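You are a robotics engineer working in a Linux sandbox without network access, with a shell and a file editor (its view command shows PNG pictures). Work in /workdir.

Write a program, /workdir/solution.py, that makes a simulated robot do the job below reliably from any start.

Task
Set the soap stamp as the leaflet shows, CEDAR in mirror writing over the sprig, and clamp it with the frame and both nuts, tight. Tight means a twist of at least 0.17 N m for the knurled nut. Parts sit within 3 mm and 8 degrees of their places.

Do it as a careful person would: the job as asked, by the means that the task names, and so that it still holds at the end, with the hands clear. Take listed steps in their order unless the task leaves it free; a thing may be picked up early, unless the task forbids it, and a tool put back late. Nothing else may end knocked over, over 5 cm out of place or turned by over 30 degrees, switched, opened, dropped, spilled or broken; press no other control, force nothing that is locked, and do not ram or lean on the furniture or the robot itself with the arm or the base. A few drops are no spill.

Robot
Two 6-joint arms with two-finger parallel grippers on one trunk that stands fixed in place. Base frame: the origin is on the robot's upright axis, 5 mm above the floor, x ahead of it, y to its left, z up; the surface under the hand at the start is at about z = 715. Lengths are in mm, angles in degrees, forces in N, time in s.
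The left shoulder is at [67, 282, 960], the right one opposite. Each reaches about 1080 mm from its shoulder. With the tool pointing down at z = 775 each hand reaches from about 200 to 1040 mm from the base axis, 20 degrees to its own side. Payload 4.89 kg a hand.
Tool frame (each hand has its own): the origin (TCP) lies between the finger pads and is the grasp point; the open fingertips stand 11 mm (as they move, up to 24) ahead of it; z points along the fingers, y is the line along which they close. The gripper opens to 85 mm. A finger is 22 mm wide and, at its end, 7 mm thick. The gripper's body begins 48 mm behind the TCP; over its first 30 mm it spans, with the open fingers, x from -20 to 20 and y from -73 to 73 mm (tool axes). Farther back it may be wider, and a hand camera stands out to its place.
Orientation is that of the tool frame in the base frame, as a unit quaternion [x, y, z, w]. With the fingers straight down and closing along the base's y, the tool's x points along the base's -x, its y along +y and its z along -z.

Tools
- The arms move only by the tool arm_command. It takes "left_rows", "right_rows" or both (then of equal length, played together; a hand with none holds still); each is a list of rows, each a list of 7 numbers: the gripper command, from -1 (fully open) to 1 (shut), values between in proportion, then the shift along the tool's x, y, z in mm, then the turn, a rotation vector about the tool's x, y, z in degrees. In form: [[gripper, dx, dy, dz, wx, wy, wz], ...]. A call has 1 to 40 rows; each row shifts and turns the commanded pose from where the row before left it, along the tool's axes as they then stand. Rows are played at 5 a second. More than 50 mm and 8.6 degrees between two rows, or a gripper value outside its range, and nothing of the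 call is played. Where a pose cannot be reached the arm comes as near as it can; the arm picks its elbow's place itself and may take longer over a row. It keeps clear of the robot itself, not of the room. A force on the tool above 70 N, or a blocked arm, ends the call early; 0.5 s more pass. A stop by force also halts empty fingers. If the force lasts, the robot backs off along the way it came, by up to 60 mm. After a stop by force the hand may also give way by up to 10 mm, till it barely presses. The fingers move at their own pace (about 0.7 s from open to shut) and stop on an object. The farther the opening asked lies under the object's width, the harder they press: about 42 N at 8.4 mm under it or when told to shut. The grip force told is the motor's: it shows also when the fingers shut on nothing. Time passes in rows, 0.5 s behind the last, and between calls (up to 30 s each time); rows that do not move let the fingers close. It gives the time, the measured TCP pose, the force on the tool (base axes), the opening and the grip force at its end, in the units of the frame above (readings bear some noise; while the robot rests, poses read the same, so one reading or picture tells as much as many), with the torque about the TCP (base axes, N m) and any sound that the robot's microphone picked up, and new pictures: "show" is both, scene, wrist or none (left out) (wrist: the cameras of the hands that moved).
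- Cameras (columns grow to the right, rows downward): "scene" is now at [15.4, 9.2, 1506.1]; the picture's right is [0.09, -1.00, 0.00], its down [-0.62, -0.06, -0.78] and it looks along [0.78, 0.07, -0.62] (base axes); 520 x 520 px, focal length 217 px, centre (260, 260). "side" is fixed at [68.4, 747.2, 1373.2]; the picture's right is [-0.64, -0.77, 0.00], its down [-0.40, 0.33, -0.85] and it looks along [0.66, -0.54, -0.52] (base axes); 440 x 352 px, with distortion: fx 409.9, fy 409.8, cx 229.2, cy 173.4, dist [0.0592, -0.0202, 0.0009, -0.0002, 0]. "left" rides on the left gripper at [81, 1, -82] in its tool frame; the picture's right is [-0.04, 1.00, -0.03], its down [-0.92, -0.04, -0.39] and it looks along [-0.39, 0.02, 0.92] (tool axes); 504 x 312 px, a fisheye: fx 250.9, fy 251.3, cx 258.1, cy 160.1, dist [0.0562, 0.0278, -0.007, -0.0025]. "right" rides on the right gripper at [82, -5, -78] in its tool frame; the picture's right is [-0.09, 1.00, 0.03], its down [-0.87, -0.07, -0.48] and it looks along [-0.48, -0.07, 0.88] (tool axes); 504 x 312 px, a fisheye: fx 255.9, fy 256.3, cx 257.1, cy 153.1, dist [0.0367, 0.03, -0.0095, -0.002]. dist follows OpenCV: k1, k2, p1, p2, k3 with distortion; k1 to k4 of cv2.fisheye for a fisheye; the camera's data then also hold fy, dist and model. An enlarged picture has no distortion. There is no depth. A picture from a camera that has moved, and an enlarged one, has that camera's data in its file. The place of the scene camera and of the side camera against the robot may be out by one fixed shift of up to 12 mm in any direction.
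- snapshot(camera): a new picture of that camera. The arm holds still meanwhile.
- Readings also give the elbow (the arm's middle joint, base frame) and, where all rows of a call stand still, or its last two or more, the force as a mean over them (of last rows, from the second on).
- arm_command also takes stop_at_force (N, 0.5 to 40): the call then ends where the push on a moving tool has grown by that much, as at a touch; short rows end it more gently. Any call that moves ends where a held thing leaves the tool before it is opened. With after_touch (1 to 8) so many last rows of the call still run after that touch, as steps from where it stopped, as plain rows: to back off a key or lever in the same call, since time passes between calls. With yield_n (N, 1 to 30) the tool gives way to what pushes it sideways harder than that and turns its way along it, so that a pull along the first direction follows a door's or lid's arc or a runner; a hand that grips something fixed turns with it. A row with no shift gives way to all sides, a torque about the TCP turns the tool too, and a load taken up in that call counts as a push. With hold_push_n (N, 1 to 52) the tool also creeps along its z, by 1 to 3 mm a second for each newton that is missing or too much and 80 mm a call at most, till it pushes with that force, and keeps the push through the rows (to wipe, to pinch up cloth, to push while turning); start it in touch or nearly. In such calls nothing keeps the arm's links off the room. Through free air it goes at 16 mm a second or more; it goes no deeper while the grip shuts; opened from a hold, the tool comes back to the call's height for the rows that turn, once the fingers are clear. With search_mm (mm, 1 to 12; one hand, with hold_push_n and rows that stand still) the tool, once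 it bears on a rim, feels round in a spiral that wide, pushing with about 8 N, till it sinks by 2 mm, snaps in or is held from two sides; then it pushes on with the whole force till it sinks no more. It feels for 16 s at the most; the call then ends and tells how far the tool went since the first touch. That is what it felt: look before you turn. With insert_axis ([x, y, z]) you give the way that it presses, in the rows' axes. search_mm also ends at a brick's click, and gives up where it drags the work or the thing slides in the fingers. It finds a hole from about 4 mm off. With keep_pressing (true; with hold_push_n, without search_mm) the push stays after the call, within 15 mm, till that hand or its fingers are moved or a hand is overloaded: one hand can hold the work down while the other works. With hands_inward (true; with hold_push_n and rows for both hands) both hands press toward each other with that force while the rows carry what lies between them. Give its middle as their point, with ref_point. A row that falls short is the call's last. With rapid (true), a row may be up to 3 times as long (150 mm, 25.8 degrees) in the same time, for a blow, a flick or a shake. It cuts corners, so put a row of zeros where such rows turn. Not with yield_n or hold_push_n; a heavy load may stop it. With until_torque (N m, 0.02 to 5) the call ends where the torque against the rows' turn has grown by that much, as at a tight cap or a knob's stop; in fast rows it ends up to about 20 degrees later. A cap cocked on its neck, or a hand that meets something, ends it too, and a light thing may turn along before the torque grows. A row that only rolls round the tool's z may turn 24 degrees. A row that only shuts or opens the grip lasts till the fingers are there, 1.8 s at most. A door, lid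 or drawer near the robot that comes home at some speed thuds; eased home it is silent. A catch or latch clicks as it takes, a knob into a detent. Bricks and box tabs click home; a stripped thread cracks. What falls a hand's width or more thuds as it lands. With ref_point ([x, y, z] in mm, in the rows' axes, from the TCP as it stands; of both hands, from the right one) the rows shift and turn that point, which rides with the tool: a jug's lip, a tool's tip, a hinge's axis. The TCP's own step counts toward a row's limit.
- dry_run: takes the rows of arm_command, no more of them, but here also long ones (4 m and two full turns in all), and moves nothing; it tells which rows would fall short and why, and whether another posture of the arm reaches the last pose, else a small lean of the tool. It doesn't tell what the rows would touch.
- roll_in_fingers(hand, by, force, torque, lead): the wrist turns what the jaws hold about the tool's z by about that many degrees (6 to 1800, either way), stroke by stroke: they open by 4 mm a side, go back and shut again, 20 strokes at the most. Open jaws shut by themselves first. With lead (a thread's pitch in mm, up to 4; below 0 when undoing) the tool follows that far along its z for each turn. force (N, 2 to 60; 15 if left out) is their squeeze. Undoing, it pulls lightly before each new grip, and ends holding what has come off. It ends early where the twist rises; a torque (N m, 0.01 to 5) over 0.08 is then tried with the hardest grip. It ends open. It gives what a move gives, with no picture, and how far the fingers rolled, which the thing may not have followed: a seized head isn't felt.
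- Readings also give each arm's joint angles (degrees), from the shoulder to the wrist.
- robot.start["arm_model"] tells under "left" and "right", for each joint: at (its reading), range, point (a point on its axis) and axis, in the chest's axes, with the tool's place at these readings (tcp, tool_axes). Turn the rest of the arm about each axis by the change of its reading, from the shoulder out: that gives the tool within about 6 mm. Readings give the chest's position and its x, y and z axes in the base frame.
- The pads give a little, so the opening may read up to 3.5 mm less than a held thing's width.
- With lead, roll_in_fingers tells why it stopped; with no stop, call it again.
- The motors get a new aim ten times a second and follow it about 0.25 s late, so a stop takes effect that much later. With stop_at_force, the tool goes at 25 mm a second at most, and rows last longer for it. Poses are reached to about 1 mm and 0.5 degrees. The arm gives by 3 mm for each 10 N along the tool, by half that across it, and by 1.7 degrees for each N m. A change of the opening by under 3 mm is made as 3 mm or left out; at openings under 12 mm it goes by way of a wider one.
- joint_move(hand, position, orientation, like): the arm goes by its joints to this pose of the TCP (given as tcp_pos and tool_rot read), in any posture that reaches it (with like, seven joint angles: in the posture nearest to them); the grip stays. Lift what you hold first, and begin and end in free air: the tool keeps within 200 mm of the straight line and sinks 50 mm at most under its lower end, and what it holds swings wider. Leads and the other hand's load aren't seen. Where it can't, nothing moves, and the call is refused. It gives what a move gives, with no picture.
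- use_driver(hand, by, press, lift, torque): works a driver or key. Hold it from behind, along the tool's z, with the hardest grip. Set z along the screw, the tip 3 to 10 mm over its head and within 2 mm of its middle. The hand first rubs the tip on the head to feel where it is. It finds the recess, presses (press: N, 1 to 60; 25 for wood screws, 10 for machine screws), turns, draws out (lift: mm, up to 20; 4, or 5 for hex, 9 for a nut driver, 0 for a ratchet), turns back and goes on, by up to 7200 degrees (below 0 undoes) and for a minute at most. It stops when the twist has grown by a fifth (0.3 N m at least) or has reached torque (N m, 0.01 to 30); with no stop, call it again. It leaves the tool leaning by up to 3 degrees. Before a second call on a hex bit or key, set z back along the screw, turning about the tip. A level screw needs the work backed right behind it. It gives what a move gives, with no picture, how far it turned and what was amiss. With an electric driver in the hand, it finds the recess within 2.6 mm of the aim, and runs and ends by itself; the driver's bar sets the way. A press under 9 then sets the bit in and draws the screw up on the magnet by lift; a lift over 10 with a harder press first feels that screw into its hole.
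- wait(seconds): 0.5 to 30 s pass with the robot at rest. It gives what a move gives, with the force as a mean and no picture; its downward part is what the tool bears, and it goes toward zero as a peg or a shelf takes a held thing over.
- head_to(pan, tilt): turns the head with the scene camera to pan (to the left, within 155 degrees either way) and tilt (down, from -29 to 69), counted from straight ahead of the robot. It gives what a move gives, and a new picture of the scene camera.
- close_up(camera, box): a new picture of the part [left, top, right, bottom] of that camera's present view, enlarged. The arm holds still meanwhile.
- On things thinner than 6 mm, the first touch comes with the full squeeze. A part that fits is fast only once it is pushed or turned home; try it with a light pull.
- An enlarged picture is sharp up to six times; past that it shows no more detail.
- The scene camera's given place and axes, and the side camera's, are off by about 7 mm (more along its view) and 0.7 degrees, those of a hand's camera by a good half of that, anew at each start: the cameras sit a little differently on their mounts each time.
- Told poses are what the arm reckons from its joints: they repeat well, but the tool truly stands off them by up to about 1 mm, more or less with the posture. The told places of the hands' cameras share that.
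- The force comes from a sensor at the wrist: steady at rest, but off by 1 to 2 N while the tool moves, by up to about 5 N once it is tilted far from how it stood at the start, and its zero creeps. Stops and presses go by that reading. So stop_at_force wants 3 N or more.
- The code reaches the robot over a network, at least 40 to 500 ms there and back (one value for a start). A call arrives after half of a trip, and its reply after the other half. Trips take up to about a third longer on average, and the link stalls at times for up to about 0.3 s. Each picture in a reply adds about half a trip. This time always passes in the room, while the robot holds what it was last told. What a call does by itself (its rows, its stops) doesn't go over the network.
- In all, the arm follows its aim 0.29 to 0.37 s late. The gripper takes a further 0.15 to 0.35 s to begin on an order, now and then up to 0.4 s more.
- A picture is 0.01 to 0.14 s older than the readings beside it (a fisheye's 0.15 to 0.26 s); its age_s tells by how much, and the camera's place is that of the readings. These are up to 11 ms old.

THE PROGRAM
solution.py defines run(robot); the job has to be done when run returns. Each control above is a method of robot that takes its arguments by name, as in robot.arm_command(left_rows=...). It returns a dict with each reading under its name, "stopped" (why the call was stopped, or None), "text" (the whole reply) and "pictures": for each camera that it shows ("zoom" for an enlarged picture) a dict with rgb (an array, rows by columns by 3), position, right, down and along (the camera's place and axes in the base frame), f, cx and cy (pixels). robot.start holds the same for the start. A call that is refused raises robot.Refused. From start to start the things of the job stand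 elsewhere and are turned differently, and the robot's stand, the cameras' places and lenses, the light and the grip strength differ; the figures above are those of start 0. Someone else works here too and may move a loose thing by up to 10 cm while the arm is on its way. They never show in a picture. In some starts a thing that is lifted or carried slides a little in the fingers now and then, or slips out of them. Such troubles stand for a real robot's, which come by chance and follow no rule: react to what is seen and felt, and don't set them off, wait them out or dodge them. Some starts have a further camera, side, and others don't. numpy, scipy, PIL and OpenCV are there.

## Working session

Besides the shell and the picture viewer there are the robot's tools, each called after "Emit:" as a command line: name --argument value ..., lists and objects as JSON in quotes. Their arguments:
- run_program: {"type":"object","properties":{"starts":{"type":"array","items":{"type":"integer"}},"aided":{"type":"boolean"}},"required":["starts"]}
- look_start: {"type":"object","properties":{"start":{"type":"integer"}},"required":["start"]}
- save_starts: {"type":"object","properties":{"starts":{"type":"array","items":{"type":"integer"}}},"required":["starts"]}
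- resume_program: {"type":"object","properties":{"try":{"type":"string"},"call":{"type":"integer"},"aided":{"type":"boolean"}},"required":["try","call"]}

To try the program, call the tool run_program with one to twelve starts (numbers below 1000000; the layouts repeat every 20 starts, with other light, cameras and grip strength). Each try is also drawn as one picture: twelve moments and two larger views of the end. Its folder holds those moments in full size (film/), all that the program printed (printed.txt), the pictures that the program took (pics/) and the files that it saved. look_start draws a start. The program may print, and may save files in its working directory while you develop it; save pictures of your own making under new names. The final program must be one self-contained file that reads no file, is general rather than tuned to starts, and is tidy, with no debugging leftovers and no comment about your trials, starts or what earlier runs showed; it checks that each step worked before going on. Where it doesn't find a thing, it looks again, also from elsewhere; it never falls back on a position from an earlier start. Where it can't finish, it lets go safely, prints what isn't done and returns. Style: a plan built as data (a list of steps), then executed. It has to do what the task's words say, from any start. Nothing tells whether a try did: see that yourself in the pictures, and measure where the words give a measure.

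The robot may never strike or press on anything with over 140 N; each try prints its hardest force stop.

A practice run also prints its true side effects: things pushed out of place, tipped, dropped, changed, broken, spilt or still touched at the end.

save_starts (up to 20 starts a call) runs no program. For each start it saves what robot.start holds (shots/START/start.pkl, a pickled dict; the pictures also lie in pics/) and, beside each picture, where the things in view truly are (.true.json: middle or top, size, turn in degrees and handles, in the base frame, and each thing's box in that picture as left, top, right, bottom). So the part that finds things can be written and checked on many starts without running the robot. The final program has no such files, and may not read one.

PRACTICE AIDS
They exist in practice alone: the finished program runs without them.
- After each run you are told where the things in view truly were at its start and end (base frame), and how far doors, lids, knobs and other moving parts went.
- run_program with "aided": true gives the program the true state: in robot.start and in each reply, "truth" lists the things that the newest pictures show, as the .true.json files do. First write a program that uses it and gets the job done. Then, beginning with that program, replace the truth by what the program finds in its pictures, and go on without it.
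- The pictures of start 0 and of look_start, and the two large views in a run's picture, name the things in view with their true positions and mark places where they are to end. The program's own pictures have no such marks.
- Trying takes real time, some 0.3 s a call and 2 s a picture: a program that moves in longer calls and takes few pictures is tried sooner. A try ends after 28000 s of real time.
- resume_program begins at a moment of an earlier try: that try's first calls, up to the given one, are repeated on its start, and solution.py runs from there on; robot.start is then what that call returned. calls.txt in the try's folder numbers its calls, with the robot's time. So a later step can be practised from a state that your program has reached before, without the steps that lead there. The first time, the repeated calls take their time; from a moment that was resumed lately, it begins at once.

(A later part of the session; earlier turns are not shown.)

```bash
cd /workdir; cat src/a_head.py src/a2_const.py src/g_grasp.py; cat dev/trace.py
```

```text
"""Set the soap stamp: CEDAR in mirror writing over the sprig, clamped by the frame and both nuts.

Things are found by matching models of their edges to enlarged pictures. Each move of a part is
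chosen among many grips by reach and clearance, and each step is checked before the next.
Lengths are in mm and angles in degrees. A pose is a 4 x 4 matrix, by default in the base frame.
"""
import itertools
from dataclasses import dataclass
from functools import cache

import cv2
import numpy as np
from scipy.ndimage import median_filter
from scipy.optimize import least_squares
from scipy.spatial.transform import Rotation
FULL_OPENING = 85.0
ROUGH_TABLE = 715.0
SPARE_REACH = 3.0
PATIENCE = 14                   # mishaps before giving up
TWIST = 0.26                    # N m for the nuts, safely over the 0.17 that counts as tight

# Nominal sizes of the stamp; all of them are multiplied by one measured scale.
SCALES = (0.9, 0.93, 0.96, 0.99, 1.02, 1.05)
FACE, RELIEF = 13.7, 16.0       # a block's face and its raised sign, over the block's middle
STUD, STUD_TOP = 72.0, 17.5     # the studs, from the middle of the holder's top
POCKET = 8.0                    # depth of the holder's pockets, and the frame's thickness
BOARD, TABLE = -20.3, -32.3     # the tops of board and table, from the holder's top


# The strokes of each sign as it stands on its block when set, seen from above.
SIGNS = {
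    "R": [[(3.4, -6.1), (3.4, 6.1), (-1.5, 6.1), (-3.4, 4.4), (-3.4, 1.2), (-1.5, -0.4), (3.4, -0.4)],
          [(-0.5, -0.4), (-3.6, -6.1)]],
    "A": [[(-3.7, -6.1), (0, 6.1), (3.7, -6.1)], [(-2.5, -2.2), (2.5, -2.2)]],
    "D": [[(3.4, 6.1), (-1, 6.1), (-3.6, 2.9), (-3.6, -2.9), (-1, -6.1), (3.4, -6.1), (3.4, 6.1)]],
    "E": [[(-3.5, 6.1), (3.3, 6.1), (3.3, -6.1), (-3.5, -6.1)], [(3.3, 0.3), (-1.8, 0.3)]],
    "C": [[(-3.4, 4.2), (-1.5, 6.1), (1.3, 6.1), (3.6, 3), (3.6, -3), (1.3, -6.1), (-1.5, -6.1), (-3.4, -4.2)]],
    "sprig": [[(-21, 0), (21, 0)]] + [[(7.3 - 6 * n, 5.6 - n / 3), (13 - 6 * n, 0), (7.3 - 6 * n, n / 3 - 5.6)]
                                      for n in range(5)],
}


@dataclass(frozen=True)
class Seat:
    """Where the middle of a part belongs, from the middle of the holder's top."""
    name: str
    place: tuple


ROW = [Seat(letter, (-27.0 + 13 * number, 13.3, 8)) for number, letter in enumerate(reversed("CEDAR"))]
SPRIG, FRAME = Seat("sprig", (0, -15.3, 8)), Seat("frame", (0, 0, 4))
NUTS = {"left": Seat("nut", (-STUD, 0, 13.5)), "right": Seat("nut", (STUD, 0, 13.5))}


class Mishap(Exception):
    """Something went wrong that a fresh look and another try may mend."""


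# ---------------------------------------------------------------- choosing a grip

LEANS = (0, 2, 5, 10, 16, 24, 32, 40, 50, 58, 66, 78, 90, 102, 114, 124, 135, 146, 160, 180)
FULL_HOLD = {"letter": 170, "sprig": 170, "nut": 38, "frame": 140}      # square mm under a pad
RELEASE = 8.0


@dataclass(eq=False)
class Grip:
    """The tool's pose in a part's frame, the width held and how good a hold that is."""
    tool: np.ndarray
    width: float
    merit: float


@dataclass
class Move:
    arm: Arm
    grip: Grip
    opening: float
    goal: np.ndarray


def equivalents(shape, at):
    """The poses in which a part looks as it does in this one."""
    step = {"nut": 20, "frame": 180}.get(shape.kind, 360)
    sides = (turn(), turn(x=180)) if step < 360 else (turn(),)
    return [at @ turn(z=angle) @ side for angle in range(0, 360, step) for side in sides]


@cache
def grips(shape, faces, lean):
    """The grips on a pair of faces with the fingers leaning so far about the line along which they close."""
    angle, width, half, bottom, top = faces
    pads = turn(z=angle) @ shift(z=(bottom + top) / 2) @ turn(y=lean) @ DOWN
    face = apply(inverse(turn(y=lean) @ DOWN), grid(0, (half - 0.25, 0, (top - bottom) / 2 - 0.25), 0.5))
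    hand = hand_spheres(width + 0.6)
    hand = np.vstack([hand + [x, 0, 2, 0] for x in (-2, 2)])
    sides = {"nut": [0], "frame": range(-60, 61, 10)}.get(shape.kind, range(-10, 11, 2))
    found = []
    for side, depth in itertools.product(sides, np.arange(-6, 14, 1.5 if top - bottom > 15 else 0.75)):
        area = 0.25 * np.sum((np.abs(face[:, 0] - side) < 11) & (face[:, 2] < depth) & (face[:, 2] > depth - 36))
        hold, tool = min(area / FULL_HOLD[shape.kind], 1), pads @ shift(side, 0, depth - fingertip(width))
        if hold > 0.33 and shape.solid.moved(inverse(tool)).clearance(hand) > 0:
            found.append(Grip(tool, width, 1.2 * hold - 0.02 * abs(side)))
    return found


def backed(tool, distance):
    """The tool drawn back upward, square to the line along which the fingers close."""
    return shift(*distance * unit(UP - tool[:3, 1] * tool[2, 1])) @ tool


def room(arm, tool, gaps, solid):
    """The least clearance of the hand at the tool pose with each gap, and on its way there with the last."""
    least = np.inf
    for distance, gap in [(0, gap) for gap in gaps] + [(12, gaps[-1]), (30, gaps[-1])]:
        least = min(least, solid.clearance(arm.spheres(backed(tool, distance), gap)))
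        if least < 0:
            break
    return least


def tightness(clearance):
    return 0.6 / min(clearance, 6) - 0.1 if clearance > 0.5 else np.inf


def ways_to_move(arm, part, goals, leans):
    """All (merit, arm, grip, goal) by which the arm reaches the part and a goal, obstacles aside."""
    for (angle, *sizes), flip, lean in itertools.product(part.shape.faces, (0, 180), {*leans, *np.negative(leans)}):
        axes = turn(z=angle + flip) @ turn(y=lean) @ DOWN
        if tilt(part.at @ axes) < 114:
            continue
        held = grips(part.shape, (angle + flip, *sizes), lean)
        rough = axes @ shift(z=-25)
        ends = sorted((goal for goal in goals if tilt(goal @ axes) > 114),
                      key=lambda goal: arm.strain(goal @ rough))[:4]
        for grip in held if ends else ():
            merit = grip.merit - arm.strain(part.at @ grip.tool)
            for goal in ends if np.isfinite(merit) else ():
                yield merit - arm.strain(goal @ grip.tool), arm, grip, goal


def choose_move(bench, part, goals, leans=LEANS):
    """The best way to take a part and put it at one of the goals, or None."""
    solid = bench.obstacles(without=part)
    here, there = solid.near(part.place, 260), solid.near(goals[0][:3, 3], 260)

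    @cache
    def approach(arm, grip):
        tool = part.at @ grip.tool
        return max((min(spare, room(arm, tool, (grip.width, grip.width + 2 * spare), here)), grip.width + 2 * spare)
                   for spare in (2.5, 4, 7))

    best, score = None, -np.inf
    ways = [way for arm in bench.arms for way in ways_to_move(arm, part, goals, leans)]
    for merit, arm, grip, goal in sorted(ways, key=lambda way: -way[0]):
        if merit <= score:
            break
        clearance, opening = approach(arm, grip)
        merit -= tightness(clearance)
        if merit > score:
            merit -= tightness(room(arm, goal @ grip.tool, (grip.width, grip.width + RELEASE), there))
        if merit > score:
            best, score = Move(arm, grip, opening, goal), merit
    return best


# ======== development tracing (not part of the final program)
import pickle, sys, time, traceback
np.set_printoptions(suppress=True, precision=2, linewidth=200)
_LOG = open('trace.txt', 'w'); _PICS = []; _EV = []; _T0 = time.time(); _N = [0]; _B = []
def log(*a):
    print('%4d %4.0f' % (_N[0], time.time() - _T0), *a, file=_LOG, flush=True)
def _six(at):
    if _B and _B[0].holder is not None: return difference(_B[0].holder.at, at)
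    return difference(np.eye(4), at)
_vi = View.__init__
def _vinit(self, picture, error):
    _vi(self, picture, error); self.n = len(_PICS)
    _PICS.append(dict(picture, rgb=cv2.imencode('.png', picture['rgb'])[1], error=error, call=_N[0]))
View.__init__ = _vinit
def _event(who, shape, at, views, share, cover=NOTHING, start=None):
    _EV.append(dict(who=who, kind=shape.kind, edges=shape.edges, solid=(shape.solid.poses, shape.solid.halves), at=at, start=start, share=share,
                    views=[(v.n, v.camera.copy()) for v in views], cover=(cover.poses, cover.halves)))
    return 'ev%d' % (len(_EV) - 1)
_fit = fit
def fit(shape, at, views, reach, spreads=(10, 10, 10, 20, 20, 20), cover=NOTHING, axes=np.eye(4)):
    out = _fit(shape, at, views, reach, spreads, cover, axes)
    who = sys._getframe(1).f_code.co_name
    if who not in ('locate', '<listcomp>', '<genexpr>'):
        log('  fit', who, shape.kind, '%.2f' % out[1], 'moved', difference(at, out[0]), 'at', _six(out[0])[:3], _event(who, shape, out[0], views, out[1], cover, at))
    return out
_locate = locate
def locate(shapes, views, *a, **k):
    t, share = _locate(shapes, views, *a, **k)
    who = sys._getframe(1).f_code.co_name
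    log('  locate', who, t.shape.kind, '%.2f' % share, _six(t.at), _event(who, t.shape, t.at, views, share, k.get('cover', NOTHING)))
    return t, share
def _wrap(owner, name, after=None, before=None):
    get = (lambda: globals()[name]) if owner is None else (lambda: getattr(owner, name))
    try: f = get()
    except (KeyError, AttributeError): return
    def g(*a, **k):
        if before: log(name, before(*a, **k))
        t = time.time(); out = f(*a, **k)
        if after: log(' ', name, '->', after(out, *a), '(%.0fs)' % (time.time() - t))
        return out
    if owner is None: globals()[name] = g
    else: setattr(owner, name, g)
_wrap(Bench, '__init__', lambda o, b, *a: _B.append(b))
_wrap(None, 'calibrate', lambda o, *a: (difference(np.eye(4), o[0]), o[1][:3, 3], round(heading(o[1][:3, 0]), 2), round(o[2], 4)))
_wrap(Bench, 'feel_holder', lambda o, *a: o)
_wrap(Bench, 'inspect', lambda o, *a: o and (o.shape.kind, o.name, round(tilt(o.at))), lambda b, spot, kinds: (_six(shift(*spot))[:3], kinds))
_wrap(Bench, 'overviews', None, lambda b, h: h)
_wrap(None, 'choose_move', lambda m, b, p, *a: m and (p.name, m.arm.side, 'grip', difference(DOWN, m.grip.tool), 'merit %.2f open +%.0f' % (m.grip.merit, m.opening - m.grip.width),
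      'pick', m.arm.posture(p.at @ m.grip.tool)[0].round(), round(m.arm.posture(p.at @ m.grip.tool)[1]), 'put', m.arm.posture(m.goal @ m.grip.tool)[0].round(), round(m.arm.posture(m.goal @ m.grip.tool)[1])))
for _n in ('take', 'restage', 'lower_in', 'let_go', 'recover'): _wrap(None, _n, None, lambda *a, **k: '')
_sm = sign_match; _SM = []
def sign_match(name, *a):
    out = _sm(name, *a); _SM.append((round(out[0], 2), name)); return out
def _signs():
    out = sorted(_SM)[::-1][:2]; _SM.clear(); return ' '.join('%s%.2f' % (n[0], m) for m, n in out)
_wrap(Bench, 'check_stamp', lambda o, b, *a: [(s.name, difference(b.pose_of(s), p.at)[:3].round(1).tolist()) for s, p in b.stamp.items()][-3:])
_wrap(None, 'read_sign', lambda o, *a: (o.name, _signs()))
PATIENCE = 5
_follow = Arm.follow
def _f(self, path, *a, **k):
    out = _follow(self, path, *a, **k)
    who = sys._getframe(1).f_code.co_name
    err = _six(self.tool)[:3] - _six(path[-1])[:3] if len(path) else np.zeros(3)
    if who != 'travel' or out or length(err) > 2.5:
        log('    move', who, self.side[0], 'at', _six(self.tool @ (self.load.at if self.load else np.eye(4)))[:3], 'err', err, 'F', self.force, 'gap %.1f' % self.gap, (out or '')[8:].replace('the force on the tool changed by as much', 'FORCE')[:90])
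    return out
Arm.follow = _f
class _Robot:
    def __init__(self, r): self._r = r
    def __getattr__(self, n):
        f = getattr(self._r, n)
        if n in ('start', 'Refused'): return f
        def g(**k):
            _N[0] += 1
            out = f(**k)
            if n == 'roll_in_fingers': log('    roll', k, out['stopped'], out.get('fingers rolled'), out[k['hand'] + '_tcp_pos'], out[k['hand'] + '_moment'])
            for line in out['text'].splitlines():
                if not line.startswith(('left_', 'right_', 'chest', 'head pan', 'time_s', 'stopped', 'fingers rolled', 'strokes')) and n in ('arm_command', 'roll_in_fingers'): log('    NOTE', line[:150])
            return out
        return g
_print = print
def print(*a, **k):
    if 'file' in k or a[0] != 'done:': _print(*a, **k)
    if 'file' not in k: log('PRINT', *a)
_run = run
def run(robot):
    try: _run(_Robot(robot))
    except Exception: print(traceback.format_exc()[-900:])
    finally:
        pickle.dump(dict(pics=_PICS, events=_EV), open('trace.pkl', 'wb'))
        _print('calls', _N[0], 'pictures', len(_PICS), 'cpu %.0f' % time.process_time())
```

```bash
cd /workdir; cat src/e_arm.py src/f_bench.py
```

```text
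# ---------------------------------------------------------------- arms

def fingertip(gap):
    """How far the fingertips stand ahead of the TCP at this opening."""
    return np.sqrt(53.5 ** 2 - (gap / 2 - 7) ** 2) - 29.2


def hand_spheres(gap):
    """Spheres (x, y, z, radius) in the tool frame that outline the gripper."""
    tip, half = fingertip(gap), gap / 2
    finger = [(x, half + y, tip - z, 0) for x in (-11, -5.5, 0, 5.5, 11) for y in (0, 7)
              for z in (0, 6, 12, 20, 28, 37)]
    finger += [(x, half + 13.5, tip - z, 0) for x in (-7, 0, 7) for z in (9, 16, 24, 32)]
    finger += [(0, half + 9, tip - 46, 14), (0, half + 24, tip - 48, 12),
               (0, half / 2 + 38, tip - 72, 14), (0, 48 + half / 4, -80, 16),
               (0, half / 2 + 12, -55, 20)]
    finger = np.array(finger, float)
    body = [(0, 0, -68, 20), (-40, 0, -100, 24)] + [(0, 0, z, 45) for z in range(-120, -280, -30)]
    return np.vstack([finger, finger * [1, -1, 1, 1], body])


class Arm:
    """One arm with its gripper and its hand camera. Its load is a thing in the tool frame."""

    def __init__(self, robot, side):
        self.robot, self.side = robot, side
        self.opening = FULL_OPENING
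        self.load = None
        self.read(robot.start)
        self.aim = self.tool
        self.lens = robot.start["pictures"][side]
        self.mount = inverse(self.tool) @ camera_pose(self.lens)
        self.camera_error = np.eye(4)
        model = robot.start["arm_model"][side]
        points, axes = np.array(model["point"]), np.array(model["axis"])
        flat = points - np.outer(points @ axes[1], axes[1])
        self.base = points[0] + robot.start["chest position"]
        self.span = length(flat[3] - flat[1]) + length(flat[4] - flat[3])
        self.aside = (points[5] - points[0]) @ axes[1]
        self.wrist_link = abs((points[6] - points[5]) @ axes[5])
        self.hand_link = abs((np.array(model["tcp"]) - points[5]) @ axes[6])
        outward = np.sign(self.base[1])
        self.rest = shift(400, outward * 600, 950) @ turn(z=outward * 40) @ DOWN

    def read(self, reply):
        rotation = Rotation.from_quat(reply[self.side + "_tool_rot"])
        self.tool = pose(rotation.as_matrix(), reply[self.side + "_tcp_pos"])
        self.gap = reply[self.side + "_finger_gap"]
        self.force = np.array(reply[self.side + "_wrist_force"], float)
        self.elbow = np.array(reply[self.side + "_elbow"], float)
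        return reply

    def posture(self, tool):
        """Swing, pitch, side lean and roll for a tool pose; the reach to spare; the wrist's place."""
        pivot = tool[:3, 3] - self.hand_link * tool[:3, 2] - self.base
        radius = max(length(pivot[:2]), abs(self.aside) + 1)
        swing = heading(pivot) - np.degrees(np.arcsin(self.aside / radius))
        rest = turn(z=-swing) @ tool @ DOWN
        angles = np.degrees([np.arctan2(rest[0, 2], rest[2, 2]), -np.arcsin(np.clip(rest[1, 2], -1, 1)),
                             np.arctan2(rest[1, 0], rest[1, 1])])
        plane = turn(z=swing) @ turn(y=angles[0])
        wrist = pivot - self.wrist_link * plane[:3, 0]
        spare = self.span - length(wrist - self.aside * plane[:3, 1])
        return np.r_[swing, angles], spare, self.base + wrist

    def strain(self, tool):
        """How awkward a tool pose is; infinite where it is out of reach."""
        slant = 180 - tilt(tool)
        if slant > 66:
            return np.inf
        (_, _, _, roll), spare, _ = self.posture(tool)
        if not SPARE_REACH < spare < 560 or abs(roll) > 164:
            return np.inf
        return slant / 100 + (slant / 70) ** 2 + 4 / (spare + 2) + 0.1 * (roll / 160) ** 2

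    def spheres(self, tool, gap):
        """Spheres in the base frame that outline gripper, camera and wrist."""
        local = np.vstack([hand_spheres(gap), [*apply(self.mount, [0, 0, -16]), 24]])
        angles, _, wrist = self.posture(tool)
        across = turn(z=angles[0])[:3, 1] * self.aside
        joints = [[*(wrist - part * across), 62] for part in (0, 0.5, 1)]
        return np.vstack([np.c_[apply(tool, local[:, :3]), local[:, 3]], joints])

    def outline(self, tool):
        """The spheres of the hand as it is now, with the thing that it holds."""
        carried = apply(tool, self.load.points[::3]) if self.load else np.zeros((0, 3))
        return np.vstack([self.spheres(tool, max(self.gap, self.opening)), np.pad(carried, ((0, 0), (0, 1)))])

    def bulk(self):
        """A solid that encloses hand and forearm as they stand now."""
        spheres = self.spheres(self.tool, self.gap)
        forearm = np.c_[np.linspace(spheres[-1, :3], self.elbow, 6), np.full(6, 60)]
        return sum((box(radius, radius, radius).moved(shift(*middle))
                    for *middle, radius in np.vstack([spheres, forearm]) if radius), NOTHING)

    def fingers(self):
        """The solid of the fingers as they stand now."""
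        tip, half = fingertip(self.gap), self.gap / 2
        pad = (tip - 38, tip + 0.5)
        finger = (box(11.5, (half - 0.3, half + 7.5), pad) + box(8, (half, half + 14), (tip - 70, tip - 7))
                  + box(19, (half + 3, half + 36), (tip - 90, tip - 42)))
        return (finger + finger.moved(turn(z=180))).moved(self.tool)

    def swing_path(self, start, end):
        """Poses from one pose to another that keep the wrist in range and the tool in reach."""
        first, last = self.posture(start)[0], self.posture(end)[0]
        count = int(max(length(end[:3, 3] - start[:3, 3]) / 40, np.abs(last - first).sum() / 8)) + 1
        path = []
        for part in np.arange(1, count) / count:
            swing, pitch, lean, roll = first + part * (last - first)
            tool = (shift(*(start + part * (end - start))[:3, 3]) @ turn(z=swing) @ turn(y=pitch)
                    @ turn(x=lean) @ turn(z=roll) @ DOWN)
            path.append(self.within_reach(tool))
        return path + [end]

    def within_reach(self, tool):
        angles, spare, _ = self.posture(tool)
        return shift(*turn(z=angles[0])[:3, 0] * min(0.0, spare - SPARE_REACH)) @ tool

    def rows(self, path, stride, pause):
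        """The rows along a path. They start from the last aim, drawn a little toward the noisy reading."""
        off = difference(self.aim, self.tool)
        start = self.aim @ nudge(off * (0.3 if length(off) < 4 else 1))
        rows, grip = [], 1 - 2 * self.opening / FULL_OPENING
        for end in path:
            step = difference(start, end)
            count = int(max(length(step[:3]) / stride, length(step[3:]) / 8.4)) + 1
            for done in range(count):
                axes = turn(*step[3:] * done / count)[:3, :3]
                rows.append([grip, *(axes.T @ step[:3] / count), *(step[3:] / count)])
            start = self.aim = end
        return np.array(rows + [[grip, 0, 0, 0, 0, 0, 0]] * pause).tolist()

    def follow(self, path, stride=45, pause=2, **options):
        """Moves through the poses and stands still for some rows. Tells why it stopped early, if it did."""
        rows = self.rows(path, stride, pause)
        for first in range(0, len(rows), 40):
            reply = self.read(self.robot.arm_command(**{self.side + "_rows": rows[first:first + 40]}, **options))
            if reply["stopped"]:
                self.aim = self.tool
                return reply["stopped"]
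        return None

    def screw(self):
        """Turns the nut between the fingers down its thread for a while. Tells whether it is tight."""
        reply = self.read(self.robot.roll_in_fingers(hand=self.side, by=1800, force=20, torque=TWIST, lead=1))
        self.aim, self.opening = self.tool, self.gap
        return "torque asked" in (reply["stopped"] or "")

    def set_fingers(self, opening):
        self.opening = float(np.clip(opening, 0, FULL_OPENING))
        self.follow([], pause=6)

    def open_wide(self):
        if self.opening < FULL_OPENING:
            self.set_fingers(FULL_OPENING)

    def camera_at(self, tool):
        return tool @ self.mount @ self.camera_error

    def close_up(self, points, margin):
        """An enlarged picture of the hand camera that shows the points and a margin around them."""
        part = picture_box(self.lens, self.camera_at(self.tool), points, margin)
        picture = self.robot.close_up(camera=self.side, box=part)["pictures"]["zoom"]
        self.tool = camera_pose(picture) @ inverse(self.mount)
        return View(picture, self.camera_error)

    def viewpoint(self, target, bearing, slant, distance):
        """The tool pose from which the camera looks at the target, slanted from the upright."""
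        own_slant = np.degrees(np.arcsin(-self.mount[0, 2]))
        axes = turn(z=bearing) @ DOWN @ turn(y=own_slant - slant)
        return shift(*(target - apply(self.camera_at(axes), [0, 0, distance]))) @ axes


class Head:
    """The scene camera."""

    def __init__(self, robot):
        self.robot, self.lens, self.camera_error = robot, robot.start["pictures"]["scene"], np.eye(4)

    def face(self, point):
        ray = point - self.lens["position"]
        dip = np.degrees(np.arctan2(-ray[2], length(ray[:2])))
        self.lens = self.robot.head_to(pan=float(heading(ray)), tilt=float(dip))["pictures"]["scene"]

    def close_up(self, points, margin):
        part = picture_box(self.lens, camera_pose(self.lens) @ self.camera_error, points, margin)
        return View(self.robot.close_up(camera="scene", box=part)["pictures"]["zoom"], self.camera_error)


# ---------------------------------------------------------------- the bench

class Bench:
    """What is known of the bench, and the ways of looking at it and moving over it."""

    def __init__(self, robot):
        self.robot = robot
        self.arms = [Arm(robot, side) for side in ("left", "right")]
        self.head = Head(robot)
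        self.table = shift(z=ROUGH_TABLE)
        self.scale, self.shapes = 1.0, {}
        self.holder = self.board = self.leaflet = None
        self.loose, self.stamp = [], {}

    @property
    def parts(self):
        return [*self.stamp.values(), *self.loose]

    def things(self, without=None):
        return [thing for thing in (self.holder, self.board, self.leaflet, *self.parts)
                if thing not in (None, without)]

    def pose_of(self, seat):
        return self.holder.at @ shift(*np.multiply(seat.place, self.scale))

    def shape_of(self, seat):
        return self.shapes.get(seat.name, self.shapes["letter"])

    def other(self, arm):
        return self.arms[arm is self.arms[0]]

    def obstacles(self, without=None):
        """All solids: the table, the known things and the room taken by what stands behind the board."""
        ground = box(2000, 2000, (-100, 0))
        if self.board:
            ground += box((0, 800), (175, 500), (0, 50)) + box((0, 800), (200, 500), (0, 115))
        return ground.moved(self.table) + solid_of(self.things(without))

    def travel(self, arm, goal, alone=True):
        """Takes the tool to the goal over the lowest clear way, by default with the other arm parked."""
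        if alone:
            self.park(self.other(arm))
        solid, ways = self.obstacles() + self.other(arm).bulk(), []
        for height, back in ((70, 0), (95, 0), (120, 0), (150, 0), (190, 0), (190, 70), (250, 140)):
            first, last = (arm.within_reach(shift(-back, 0, max(self.table[2, 3] + height - end[2, 3], 0)) @ end)
                           for end in (arm.tool, goal))
            path = [first, *arm.swing_path(first, last)]
            ways.append((min(solid.clearance(arm.outline(tool)) for tool in path), path))
            if ways[-1][0] > (14 if arm.load else 45):
                break
        stopped = arm.follow(max(ways, key=lambda way: way[0])[1] + [goal], 30 if arm.load else 45, pause=3)
        if stopped:
            raise Mishap(f"the {arm.side} arm was stopped on its way ({stopped})")

    def park(self, *arms):
        for arm in arms:
            if length(arm.tool[:3, 3] - arm.rest[:3, 3]) > 30:
                self.travel(arm, arm.rest, alone=False)

    def nearest_arm(self, point):
        return min(self.arms, key=lambda arm: length(arm.base - point))

    def look(self, arm, target, margin, bearing=0, slant=25, distance=200, aside=0, alone=True):
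        """A view of the target from the wanted direction, or from the nearest one that is safe."""
        if alone:
            self.park(self.other(arm))
        ahead = heading(target - arm.base)
        aim = target + aside * turn(z=ahead)[:3, 1]
        solid = self.obstacles() + self.other(arm).bulk() + box(2000, 2000, (0, 50)).moved(self.table)
        for straighter, flatter, farther in sorted(itertools.product(range(4), range(5), range(6)), key=sum):
            tool = arm.viewpoint(aim, ahead + bearing * (1 - straighter / 4), slant + 8 * flatter,
                                 distance + 25 * farther)
            if arm.strain(tool) < 1.2 and solid.clearance(arm.outline(tool)) > 15:
                self.travel(arm, tool, alone)
                arm.open_wide()
                return arm.close_up(target, margin)
        raise Mishap("there is no safe place to look from")

    def find_holder(self):
        """Finds holder and leaflet roughly with the scene camera, turning the head where needed."""
        shapes = [HOLDER.scaled(scale) for scale in SCALES]
        for pan, distance in ((0, 800), (0, 600), (25, 750), (-25, 750)):
            middle = apply(turn(z=pan), [distance, 0, ROUGH_TABLE - TABLE])
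            self.head.face(middle)
            hits = scan(shapes[2], self.head.close_up(middle, 400), around(turn(z=-90), 45, 3),
                        grid(middle, (300, 400, 0), 100), 52, 2.5)
            for _, at in hits[:3]:
                self.holder, share = locate(shapes, [self.head.close_up(at[:3, 3], 150)], around(at, 4, 2),
                                            grid(at[:3, 3], (25, 15, 0), 1), 2, 1, spreads=(10, 10, 1, 1, 1, 3))
                if share > 0.6:
                    return self.lay_out()
        self.holder = None
        raise Mishap("the holder is not in sight")

    def lay_out(self):
        """Places board and table under the holder and finds the leaflet behind them."""
        level = levelled(self.holder.at)
        self.board = Thing(board_shape().scaled(self.scale), level)
        self.table = level @ shift(z=TABLE * self.scale)
        view = self.head.close_up(apply(self.table, [0, 200, 100]), 680)
        middles = apply(self.table, grid([0, 200, 0], (480, 60, 0), 60))
        self.leaflet = Thing(LEAFLET, scan(LEAFLET, view, around(level, 12, 3), middles, 36, 5)[0][1])
        self.leaflet.at, _ = fit(LEAFLET, self.leaflet.at, [view, self.head.close_up(self.leaflet.points, 30)], 6,
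                                 (20, 20, 0.01, 1, 0.01, 5), axes=level)

    def sight_holder(self, arm):
        """Views of the holder from all round, each with the holder as that view alone shows it."""
        sightings, at = [], self.holder.at
        for stand in ((0, 25, 290, 0), (-80, 25, 220, 0), (0, 42, 250, 100), (0, 12, 250, -100), (80, 25, 220, 0)):
            view = self.look(arm, at[:3, 3], 115 if sightings else 150, *stand)
            thing, share = locate([HOLDER.scaled(scale) for scale in SCALES], [view], around(at, 4, 1),
                                  grid(at[:3, 3], (45, 45, 0), 1), 2, 2, spreads=(10, 10, 20, 1, 1, 3))
            if share > 0.6:
                sightings.append((view, thing))
                at = sightings[0][1].at
        if len(sightings) < 4:
            raise Mishap(f"the {arm.side} camera does not show the holder well")
        return sightings

    def feel_holder(self, arm, at, scale):
        """The height of the holder's top, felt with shut fingers between a stud and the pockets."""
        spot = min(apply(at, np.array([[-52, 0, 0], [52, 0, 0]]) * scale), key=lambda point: length(point - arm.base))
        for lean in range(0, 40, 4):
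            axes = turn(z=heading(at[:3, 1])) @ turn(y=-lean) @ DOWN
            tool = shift(*spot) @ axes @ shift(x=-8 if lean else 0, z=-fingertip(0))
            if arm.posture(tool)[1] > 15:
                break
        arm.set_fingers(0)
        self.travel(arm, shift(z=22) @ tool)
        if not arm.follow([shift(z=-15) @ tool], stride=1.2, pause=0, stop_at_force=5):
            raise Mishap("the holder is not felt where it is seen")
        return arm.spheres(arm.tool, 0)[:, 2].min()

    def measure(self):
        """Measures the holder's pose and size and, by it, the errors of all three cameras."""
        self.park(*self.arms)
        self.find_holder()
        poses, scales = [], []
        for arm in self.arms:
            sightings = self.sight_holder(arm)
            height = self.feel_holder(arm, *calibrate(sightings)[1:])
            arm.camera_error, at, scale = calibrate(sightings, height)
            poses.append(at)
            scales.append(scale)
            self.scale = np.mean(scales)
            self.holder = Thing(HOLDER.scaled(self.scale), levelled(np.mean(poses, 0)))
        self.shapes = {shape.kind: shape.scaled(self.scale) for shape, _ in KIT}
        self.park(*self.arms)
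        self.correct_head()
        self.lay_out()

    def correct_head(self):
        holder, at = self.holder.shape, self.holder.at
        views = [self.head.close_up(apply(at, [x, 0, 0]), 200) for x in (0, -300, 300)]
        seen, _ = locate([holder], views[:1], around(at, 0, 1), grid(at[:3, 3], (60, 50, 0), 1), 2, 1,
                         spreads=(10, 10, 0.1, 0.1, 0.1, 1))
        rough = inverse(views[0].told) @ shift(*at[:3, 3] - seen.place) @ views[0].camera
        edges = np.vstack([holder.visible(at, views[0]), board_shape().scaled(self.scale).edges])
        values, _ = adjust(views, lambda v, view: edges, lambda v, view: inverse(view.told @ rough @ nudge(v)) @ at,
                           (15, 15, 15, 1, 1, 1), narrowing(4, 0.8))
        self.head.camera_error = rough @ nudge(values)

    def missing(self):
        """The kinds of part of which not all are found."""
        return [shape.kind for shape, count in KIT if sum(part.shape.kind == shape.kind for part in self.parts) < count]

    def inspect(self, spot, kinds):
        """Looks closely at a spot and notes the new part there, if there is one of these kinds."""
        arm, large = self.nearest_arm(spot), kinds == ["frame"]
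        views = [self.look(arm, spot, 125 if large else 58, bearing, slant, 250 if large else 200)
                 for bearing, slant in ((-60, 35), (0, 15), (60, 35))]
        places = grid(spot, (26, 26, 18), 1.2)
        places = places[solid_of(self.parts).near(spot, 50).distance(places) > 3]
        shapes, cover = [self.shapes[kind] for kind in kinds], solid_of(self.parts).near(spot, 120)
        part, share = locate(shapes, views, None, places, 2.2 if large else 1.3, cover=cover)
        if 0.42 < share < 0.7:
            part, share = max((part, share), locate(shapes, views, ANY_WAY, grid(part.place, (14, 14, 12), 1.5), 2, 16,
                                                    cover=cover), key=lambda item: item[1])
        if share < 0.64:
            return None
        part.at = settled(part)
        if part.shape.kind in ("letter", "sprig"):
            part = read_sign(part, self.scale, views)
        else:
            part.name = part.shape.kind
        self.loose.append(part)
        return part

    def overviews(self, by_hand):
        """Views that cover the table, from the head or from the hands."""
        if not by_hand:
            self.park(*self.arms)
            return [self.head.close_up(apply(self.table, [x, -40, 0]), 215) for x in (-420, -140, 140, 420)]
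        spots = apply(self.table, [[x, y, 0] for x in range(-440, 441, 220) for y in (-170, 70)])
        return [self.look(self.nearest_arm(spot), spot, 170, 0, 12, 330) for spot in spots]

    def in_reach(self, spot):
        return 330 < length((self.nearest_arm(spot).base - spot)[:2]) < 1100

    def find_frame(self, views):
        middles = apply(self.table, grid([0, -40, 26], (560, 240, 0), 80))
        hits = sorted((hit for view in views
                       for hit in scan(self.shapes["frame"], view, around(self.table, 88, 4), middles, 44, 2.5)),
                      key=lambda item: -item[0])
        for _, at in hits[:4]:
            if self.in_reach(at[:3, 3]) and self.inspect(at[:3, 3], ["frame"]):
                return

    def find_brass(self, views):
        maps = [Glints(view, self.table) for view in views]
        known, misses = [thing.points for thing in (self.leaflet, *self.parts) if thing.name != "frame"], 0
        while (kinds := [kind for kind in self.missing() if kind != "frame"]) and misses < 7:
            for glints, points in itertools.product(maps, known):
                glints.strike(points)
            _, ray = max((glints.strongest() for glints in maps), key=lambda item: item[0])
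            ground = box(2000, 2000, (-100, 0)).moved(self.table) + self.board.solid + self.holder.solid
            spot = ray[np.argmax(ground.distance(ray) < 14)]
            part = self.in_reach(spot) and self.inspect(spot, kinds)
            known = [part.points if part else grid(spot, (10, 10, 10), 10)]
            misses += not part

    def take_stock(self, by_hand):
        """Looks for all parts whose place is not known."""
        if self.missing():
            views = self.overviews(by_hand)
            if "frame" in self.missing():
                self.find_frame(views)
            self.find_brass(views)

    def anchor(self, view, cover):
        """Shifts a view's camera so that the holder appears where it is known to be, if the view shows it."""
        at, share = fit(self.holder.shape, self.holder.at, [view], 2.5, (1, 1, 0.2, 0.03, 0.03, 0.3), cover)
        if share > 0.55:
            view.camera = self.holder.at @ inverse(at) @ view.camera
        return view

    def seen_in(self, seat, views):
        """The part that the views show in a seat, if any. A nut may stand anywhere on its thread."""
        shape, at = self.shape_of(seat), self.pose_of(seat)
        cover = solid_of([self.holder, *(part for other, part in self.stamp.items() if other != seat)])
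        if seat.name in SIGNS:
            part = read_sign(Thing(shape, at), self.scale, views, reach=3)
        else:
            places = grid(at[:3, 3] + 4 * UP, (0, 0, 5), 0.5) if seat.name == "nut" else at[None, :3, 3]
            part, share = locate([shape], views, around(at, 0, 1), places, 1.3, 1,
                                 spreads=(2, 2, 2, 1, 1, 1), cover=cover)
            part.name = seat.name if share > 0.62 else None
        off = difference(at, part.at)
        high = STUD_TOP - POCKET if seat.name == "nut" else 1.5
        if part.name == seat.name and length(off[:2]) < 3.2 and -1.5 < off[2] < high and length(off[3:]) < 6:
            return part
        return None

    def check_stamp(self, arm):
        """Looks which seats are filled, and looks again from elsewhere where an expected part is not seen."""
        found = {}
        for stands in (((-45, 28), (45, 28)), ((-80, 15), (15, 22)), ((80, 15), (-15, 38))):
            views = [self.anchor(self.look(arm, self.holder.place + 10 * UP, 98, *stand, 215),
                                 solid_of(self.stamp.values())) for stand in stands]
            for seat in (*ROW, SPRIG, FRAME, *NUTS.values()):
                if seat not in found and (part := self.seen_in(seat, views)):
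                    found[seat] = part
            if set(self.stamp) <= set(found):
                break
        self.stamp = found
```

```bash
cd /workdir; cat src/b_geometry.py src/c_shapes.py
```

```text
# ---------------------------------------------------------------- poses

def pose(axes=np.eye(3), place=(0, 0, 0)):
    out = np.eye(4)
    out[:3, :3], out[:3, 3] = axes, place
    return out


def shift(x=0.0, y=0.0, z=0.0):
    return pose(place=(x, y, z))


def nudge(six):
    """The pose made of a shift and a rotation vector."""
    return pose(cv2.Rodrigues(np.radians(np.array(six[3:], float)))[0], six[:3])


def turn(x=0.0, y=0.0, z=0.0):
    return nudge([0, 0, 0, x, y, z])


def inverse(at):
    return pose(at[:3, :3].T, -at[:3, :3].T @ at[:3, 3])


def apply(at, points):
    return np.asarray(points, float) @ at[:3, :3].T + at[:3, 3]


def difference(first, second):
    """Shift and rotation vector that lead from one pose to another, in the first one's axes."""
    step = inverse(first) @ second
    return np.r_[step[:3, 3], Rotation.from_matrix(step[:3, :3]).as_rotvec(degrees=True)]


def length(vectors):
    return np.linalg.norm(vectors, axis=-1)


def unit(vectors):
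    return vectors / np.maximum(length(vectors), 1e-9)[..., None]


def heading(vector):
    return np.degrees(np.arctan2(vector[1], vector[0]))


def tilt(at):
    """The angle between a pose's z and the upright."""
    return np.degrees(np.arccos(np.clip(at[2, 2], -1, 1)))


def levelled(at):
    return shift(*at[:3, 3]) @ turn(z=heading(at[:3, 0]))


UP = np.array([0.0, 0.0, 1.0])
DOWN = turn(y=180)


# ---------------------------------------------------------------- shapes

@dataclass
class Boxes:
    """A solid made of boxes: their poses and their half sizes."""
    poses: np.ndarray
    halves: np.ndarray

    def __add__(self, other):
        return Boxes(np.concatenate([self.poses, other.poses]), np.vstack([self.halves, other.halves]))

    def moved(self, at):
        return Boxes(at @ self.poses, self.halves)

    def near(self, point, radius):
        close = length(np.maximum(np.abs(self.local(point[None])[:, 0]) - self.halves, 0)) < radius
        return Boxes(self.poses[close], self.halves[close])

    def local(self, points):
        return (points - self.poses[:, None, :3, 3]) @ self.poses[:, :3, :3]

    def distance(self, points):
        """Distance of each point from the solid, below zero inside it."""
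        over = np.abs(self.local(points)) - self.halves[:, None]
        return (length(np.maximum(over, 0)) + np.minimum(over.max(2), 0)).min(0, initial=1e3)

    def clearance(self, spheres):
        return (self.distance(spheres[:, :3]) - spheres[:, 3]).min()

    def hides(self, points, eye):
        start, half = self.local(points), self.halves[:, None] - 0.05
        ray = self.local(eye[None]) - start + 1e-9
        one, other = (-half - start) / ray, (half - start) / ray
        enter, leave = np.minimum(one, other).max(2), np.maximum(one, other).min(2)
        return ((leave > np.maximum(enter, 0)) & (enter < 1)).any(0)


NOTHING = Boxes(np.zeros((0, 4, 4)), np.zeros((0, 3)))


def limits(*extents):
    """Low and high corner from extents, each a half size or a (from, to) pair."""
    return np.array([(-e, e) if np.isscalar(e) else sorted(e) for e in extents], float).T


def box(x, y, z):
    low, high = limits(x, y, z)
    return Boxes(shift(*(low + high) / 2)[None], (high - low)[None] / 2)


def line(start, end, spacing):
    """Edge samples (place, direction) along a straight line."""
    start, end = np.array(start, float), np.array(end, float)
    count = max(int(length(end - start) / spacing), 1)
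    places = start + np.outer((np.arange(count) + 0.5) / count, end - start)
    return np.c_[places, np.tile(unit(end - start), (count, 1))]


def circle(centre, radius, count):
    angle = np.linspace(0, 2 * np.pi, count, endpoint=False)
    cos, sin, zero = np.cos(angle), np.sin(angle), np.zeros(count)
    return np.c_[centre + radius * np.c_[cos, sin, zero], -sin, cos, zero]


def cage(x, y, z, spacing):
    """Edge samples of a box, or of a rectangle where one extent is nil."""
    corners = sorted(set(itertools.product(*limits(x, y, z).T)))
    return np.vstack([line(a, b, spacing) for a, b in itertools.combinations(corners, 2)
                      if np.count_nonzero(np.subtract(a, b)) == 1])


@dataclass(eq=False)
class Shape:
    """A rigid thing: its solid, samples of its edges and the pairs of faces that fingers may hold.

    A pair of faces is (turn about z, distance between them, half width, bottom, top).
    """
    kind: str
    solid: Boxes
    edges: np.ndarray
    faces: tuple = ()

    @property
    def points(self):
        return self.edges[:, :3]

    def scaled(self, scale):
        poses = self.solid.poses.copy()
        poses[:, :3, 3] *= scale
        return Shape(self.kind, Boxes(poses, self.solid.halves * scale),
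                     self.edges * [scale, scale, scale, 1, 1, 1],
                     tuple((angle, *np.multiply(sizes, scale)) for angle, *sizes in self.faces))

    def visible(self, at, view, cover=NOTHING):
        blockers = self.solid + cover.moved(inverse(at))
        return self.edges[~blockers.hides(self.points, apply(inverse(at), view.eye))]


def block_shape(kind, foot, body):
    relief = box(body[0] - 2, body[1] - 2, (FACE, RELIEF))
    shank = cage(*body, (-8, FACE), 2)
    sole = cage(*foot, (-16, -8), 2)
    flush = (np.abs(sole[:, :2]) <= body).all(1) & (sole[:, 2] == -8)
    return Shape(kind, box(*body, (-9, FACE)) + box(*foot, (-16, -8)) + relief,
                 np.vstack([shank[shank[:, 2] > -8], sole[~flush]]),
                 ((0, 2 * body[1], body[0], -8, FACE), (90, 2 * body[0], body[1], -8, FACE)))


def nut_shape():
    solid = sum((box(12.1, 3.25, 5.5).moved(turn(z=angle)) for angle in range(0, 180, 30)), NOTHING)
    rims = [circle((0, 0, z), radius, count) for z in (-5.3, 5.3) for radius, count in ((12.65, 48), (3.25, 16))]
    return Shape("nut", solid, np.vstack(rims), tuple((angle, 25, 2, -5.5, 5.5) for angle in range(0, 180, 20)))


def frame_shape():
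    solid = sum((box((side * 34.5, side * 85), 29, 4) + box(85, (side * 23.7, side * 29), 4)
                 for side in (-1, 1)), NOTHING)
    holes = [circle((side * STUD, 0, 3.9), 3.5, 10) for side in (-1, 1)]
    return Shape("frame", solid, np.vstack([cage(85, 29, 3.96, 5), cage(34.5, 23.7, 3.96, 5), *holes]),
                 ((0, 58, 85, -4, 4),))


def holder_shape():
    """The holder's origin is the middle of its top; x runs along the row of letters."""
    top, wall = (0, 0), (BOARD, 0)
    solid = box(90, 37.8, (BOARD, -POCKET)) + box(90, (-5, 1), wall)
    edges = [cage(90, 37.8, top, 5), cage(33.7, (1, 26), top, 4), cage(25.7, (-26, -5), top, 4)]
    for side in (-1, 1):
        edges += [line((side * 36, y, 0), (side * 88, y, 0), 8) for y in (-26, -5, 1, 26)]
        edges += [line((side * 90, y, 0), (side * 90, y, -10), 4) for y in (-37.8, 37.8)]
        edges += [line((-65, side * 37.8, BOARD), (65, side * 37.8, BOARD), 8),
                  line((side * 90, -18, BOARD), (side * 90, 18, BOARD), 8),
                  circle((side * STUD, 0, STUD_TOP), 2, 6)]
        solid += (box(90, (side * 26, side * 37.8), wall) + box((side * 33.7, side * 90), (0, 27), wall)
                  + box((side * 25.7, side * 90), (-27, 0), wall)
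                  + box(2.5, 2.5, (0, STUD_TOP)).moved(shift(x=side * STUD)))
    return Shape("holder", solid, np.vstack(edges))



def board_shape():
    """The board with its nests, rails and corner blocks, from the holder's origin."""
    nests = [(x, y, 14, 19.5) for x, y in ((-310, 45), (-245, 45), (-180, 45), (-280, -40), (-210, -40))]
    parts = [(410, 120, (TABLE, BOARD))]
    parts += [((x - w, x + w), (y - d, y + d), (BOARD, BOARD + 5))
              for x, y, w, d in nests + [(210, -55, 32.5, 17.5)]]
    parts += [((x - 4.5, x + 4.5), (10, 80), (BOARD, BOARD + 12)) for x in (195, 295)]
    return Shape("board", sum((box(*part) for part in parts), box(98, 46, (BOARD, BOARD + 8))),
                 np.vstack([cage(x, y, (z[1], z[1]), 8) for x, y, z in parts]))


def leaflet_shape():
    """The leaflet, which leans back; its origin is on the table, at the middle of its lower edge."""
    lean = turn(x=61)
    edges = cage(211, (2, 303), (0, 0), 8)
    return Shape("leaflet", box(211, (0, 303), (-6, 0)).moved(lean) + box(210, (1, 190), (0, 3)),
                 np.c_[apply(lean, edges[:, :3]), apply(lean, edges[:, 3:])])


HOLDER, LEAFLET = holder_shape(), leaflet_shape()
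KIT = ((block_shape("letter", (6.5, 12), (6.5, 9)), 5), (block_shape("sprig", (25, 10), (23, 7)), 1),
       (nut_shape(), 2), (frame_shape(), 1))


@dataclass(eq=False)
class Thing:
    """A shape at a pose. A block has no name until its sign is read."""
    shape: Shape
    at: np.ndarray
    name: str = None

    @property
    def place(self):
        return self.at[:3, 3]

    @property
    def points(self):
        return apply(self.at, self.shape.points)

    @property
    def solid(self):
        return self.shape.solid.moved(self.at)


def solid_of(things):
    return sum((thing.solid for thing in things), NOTHING)
```

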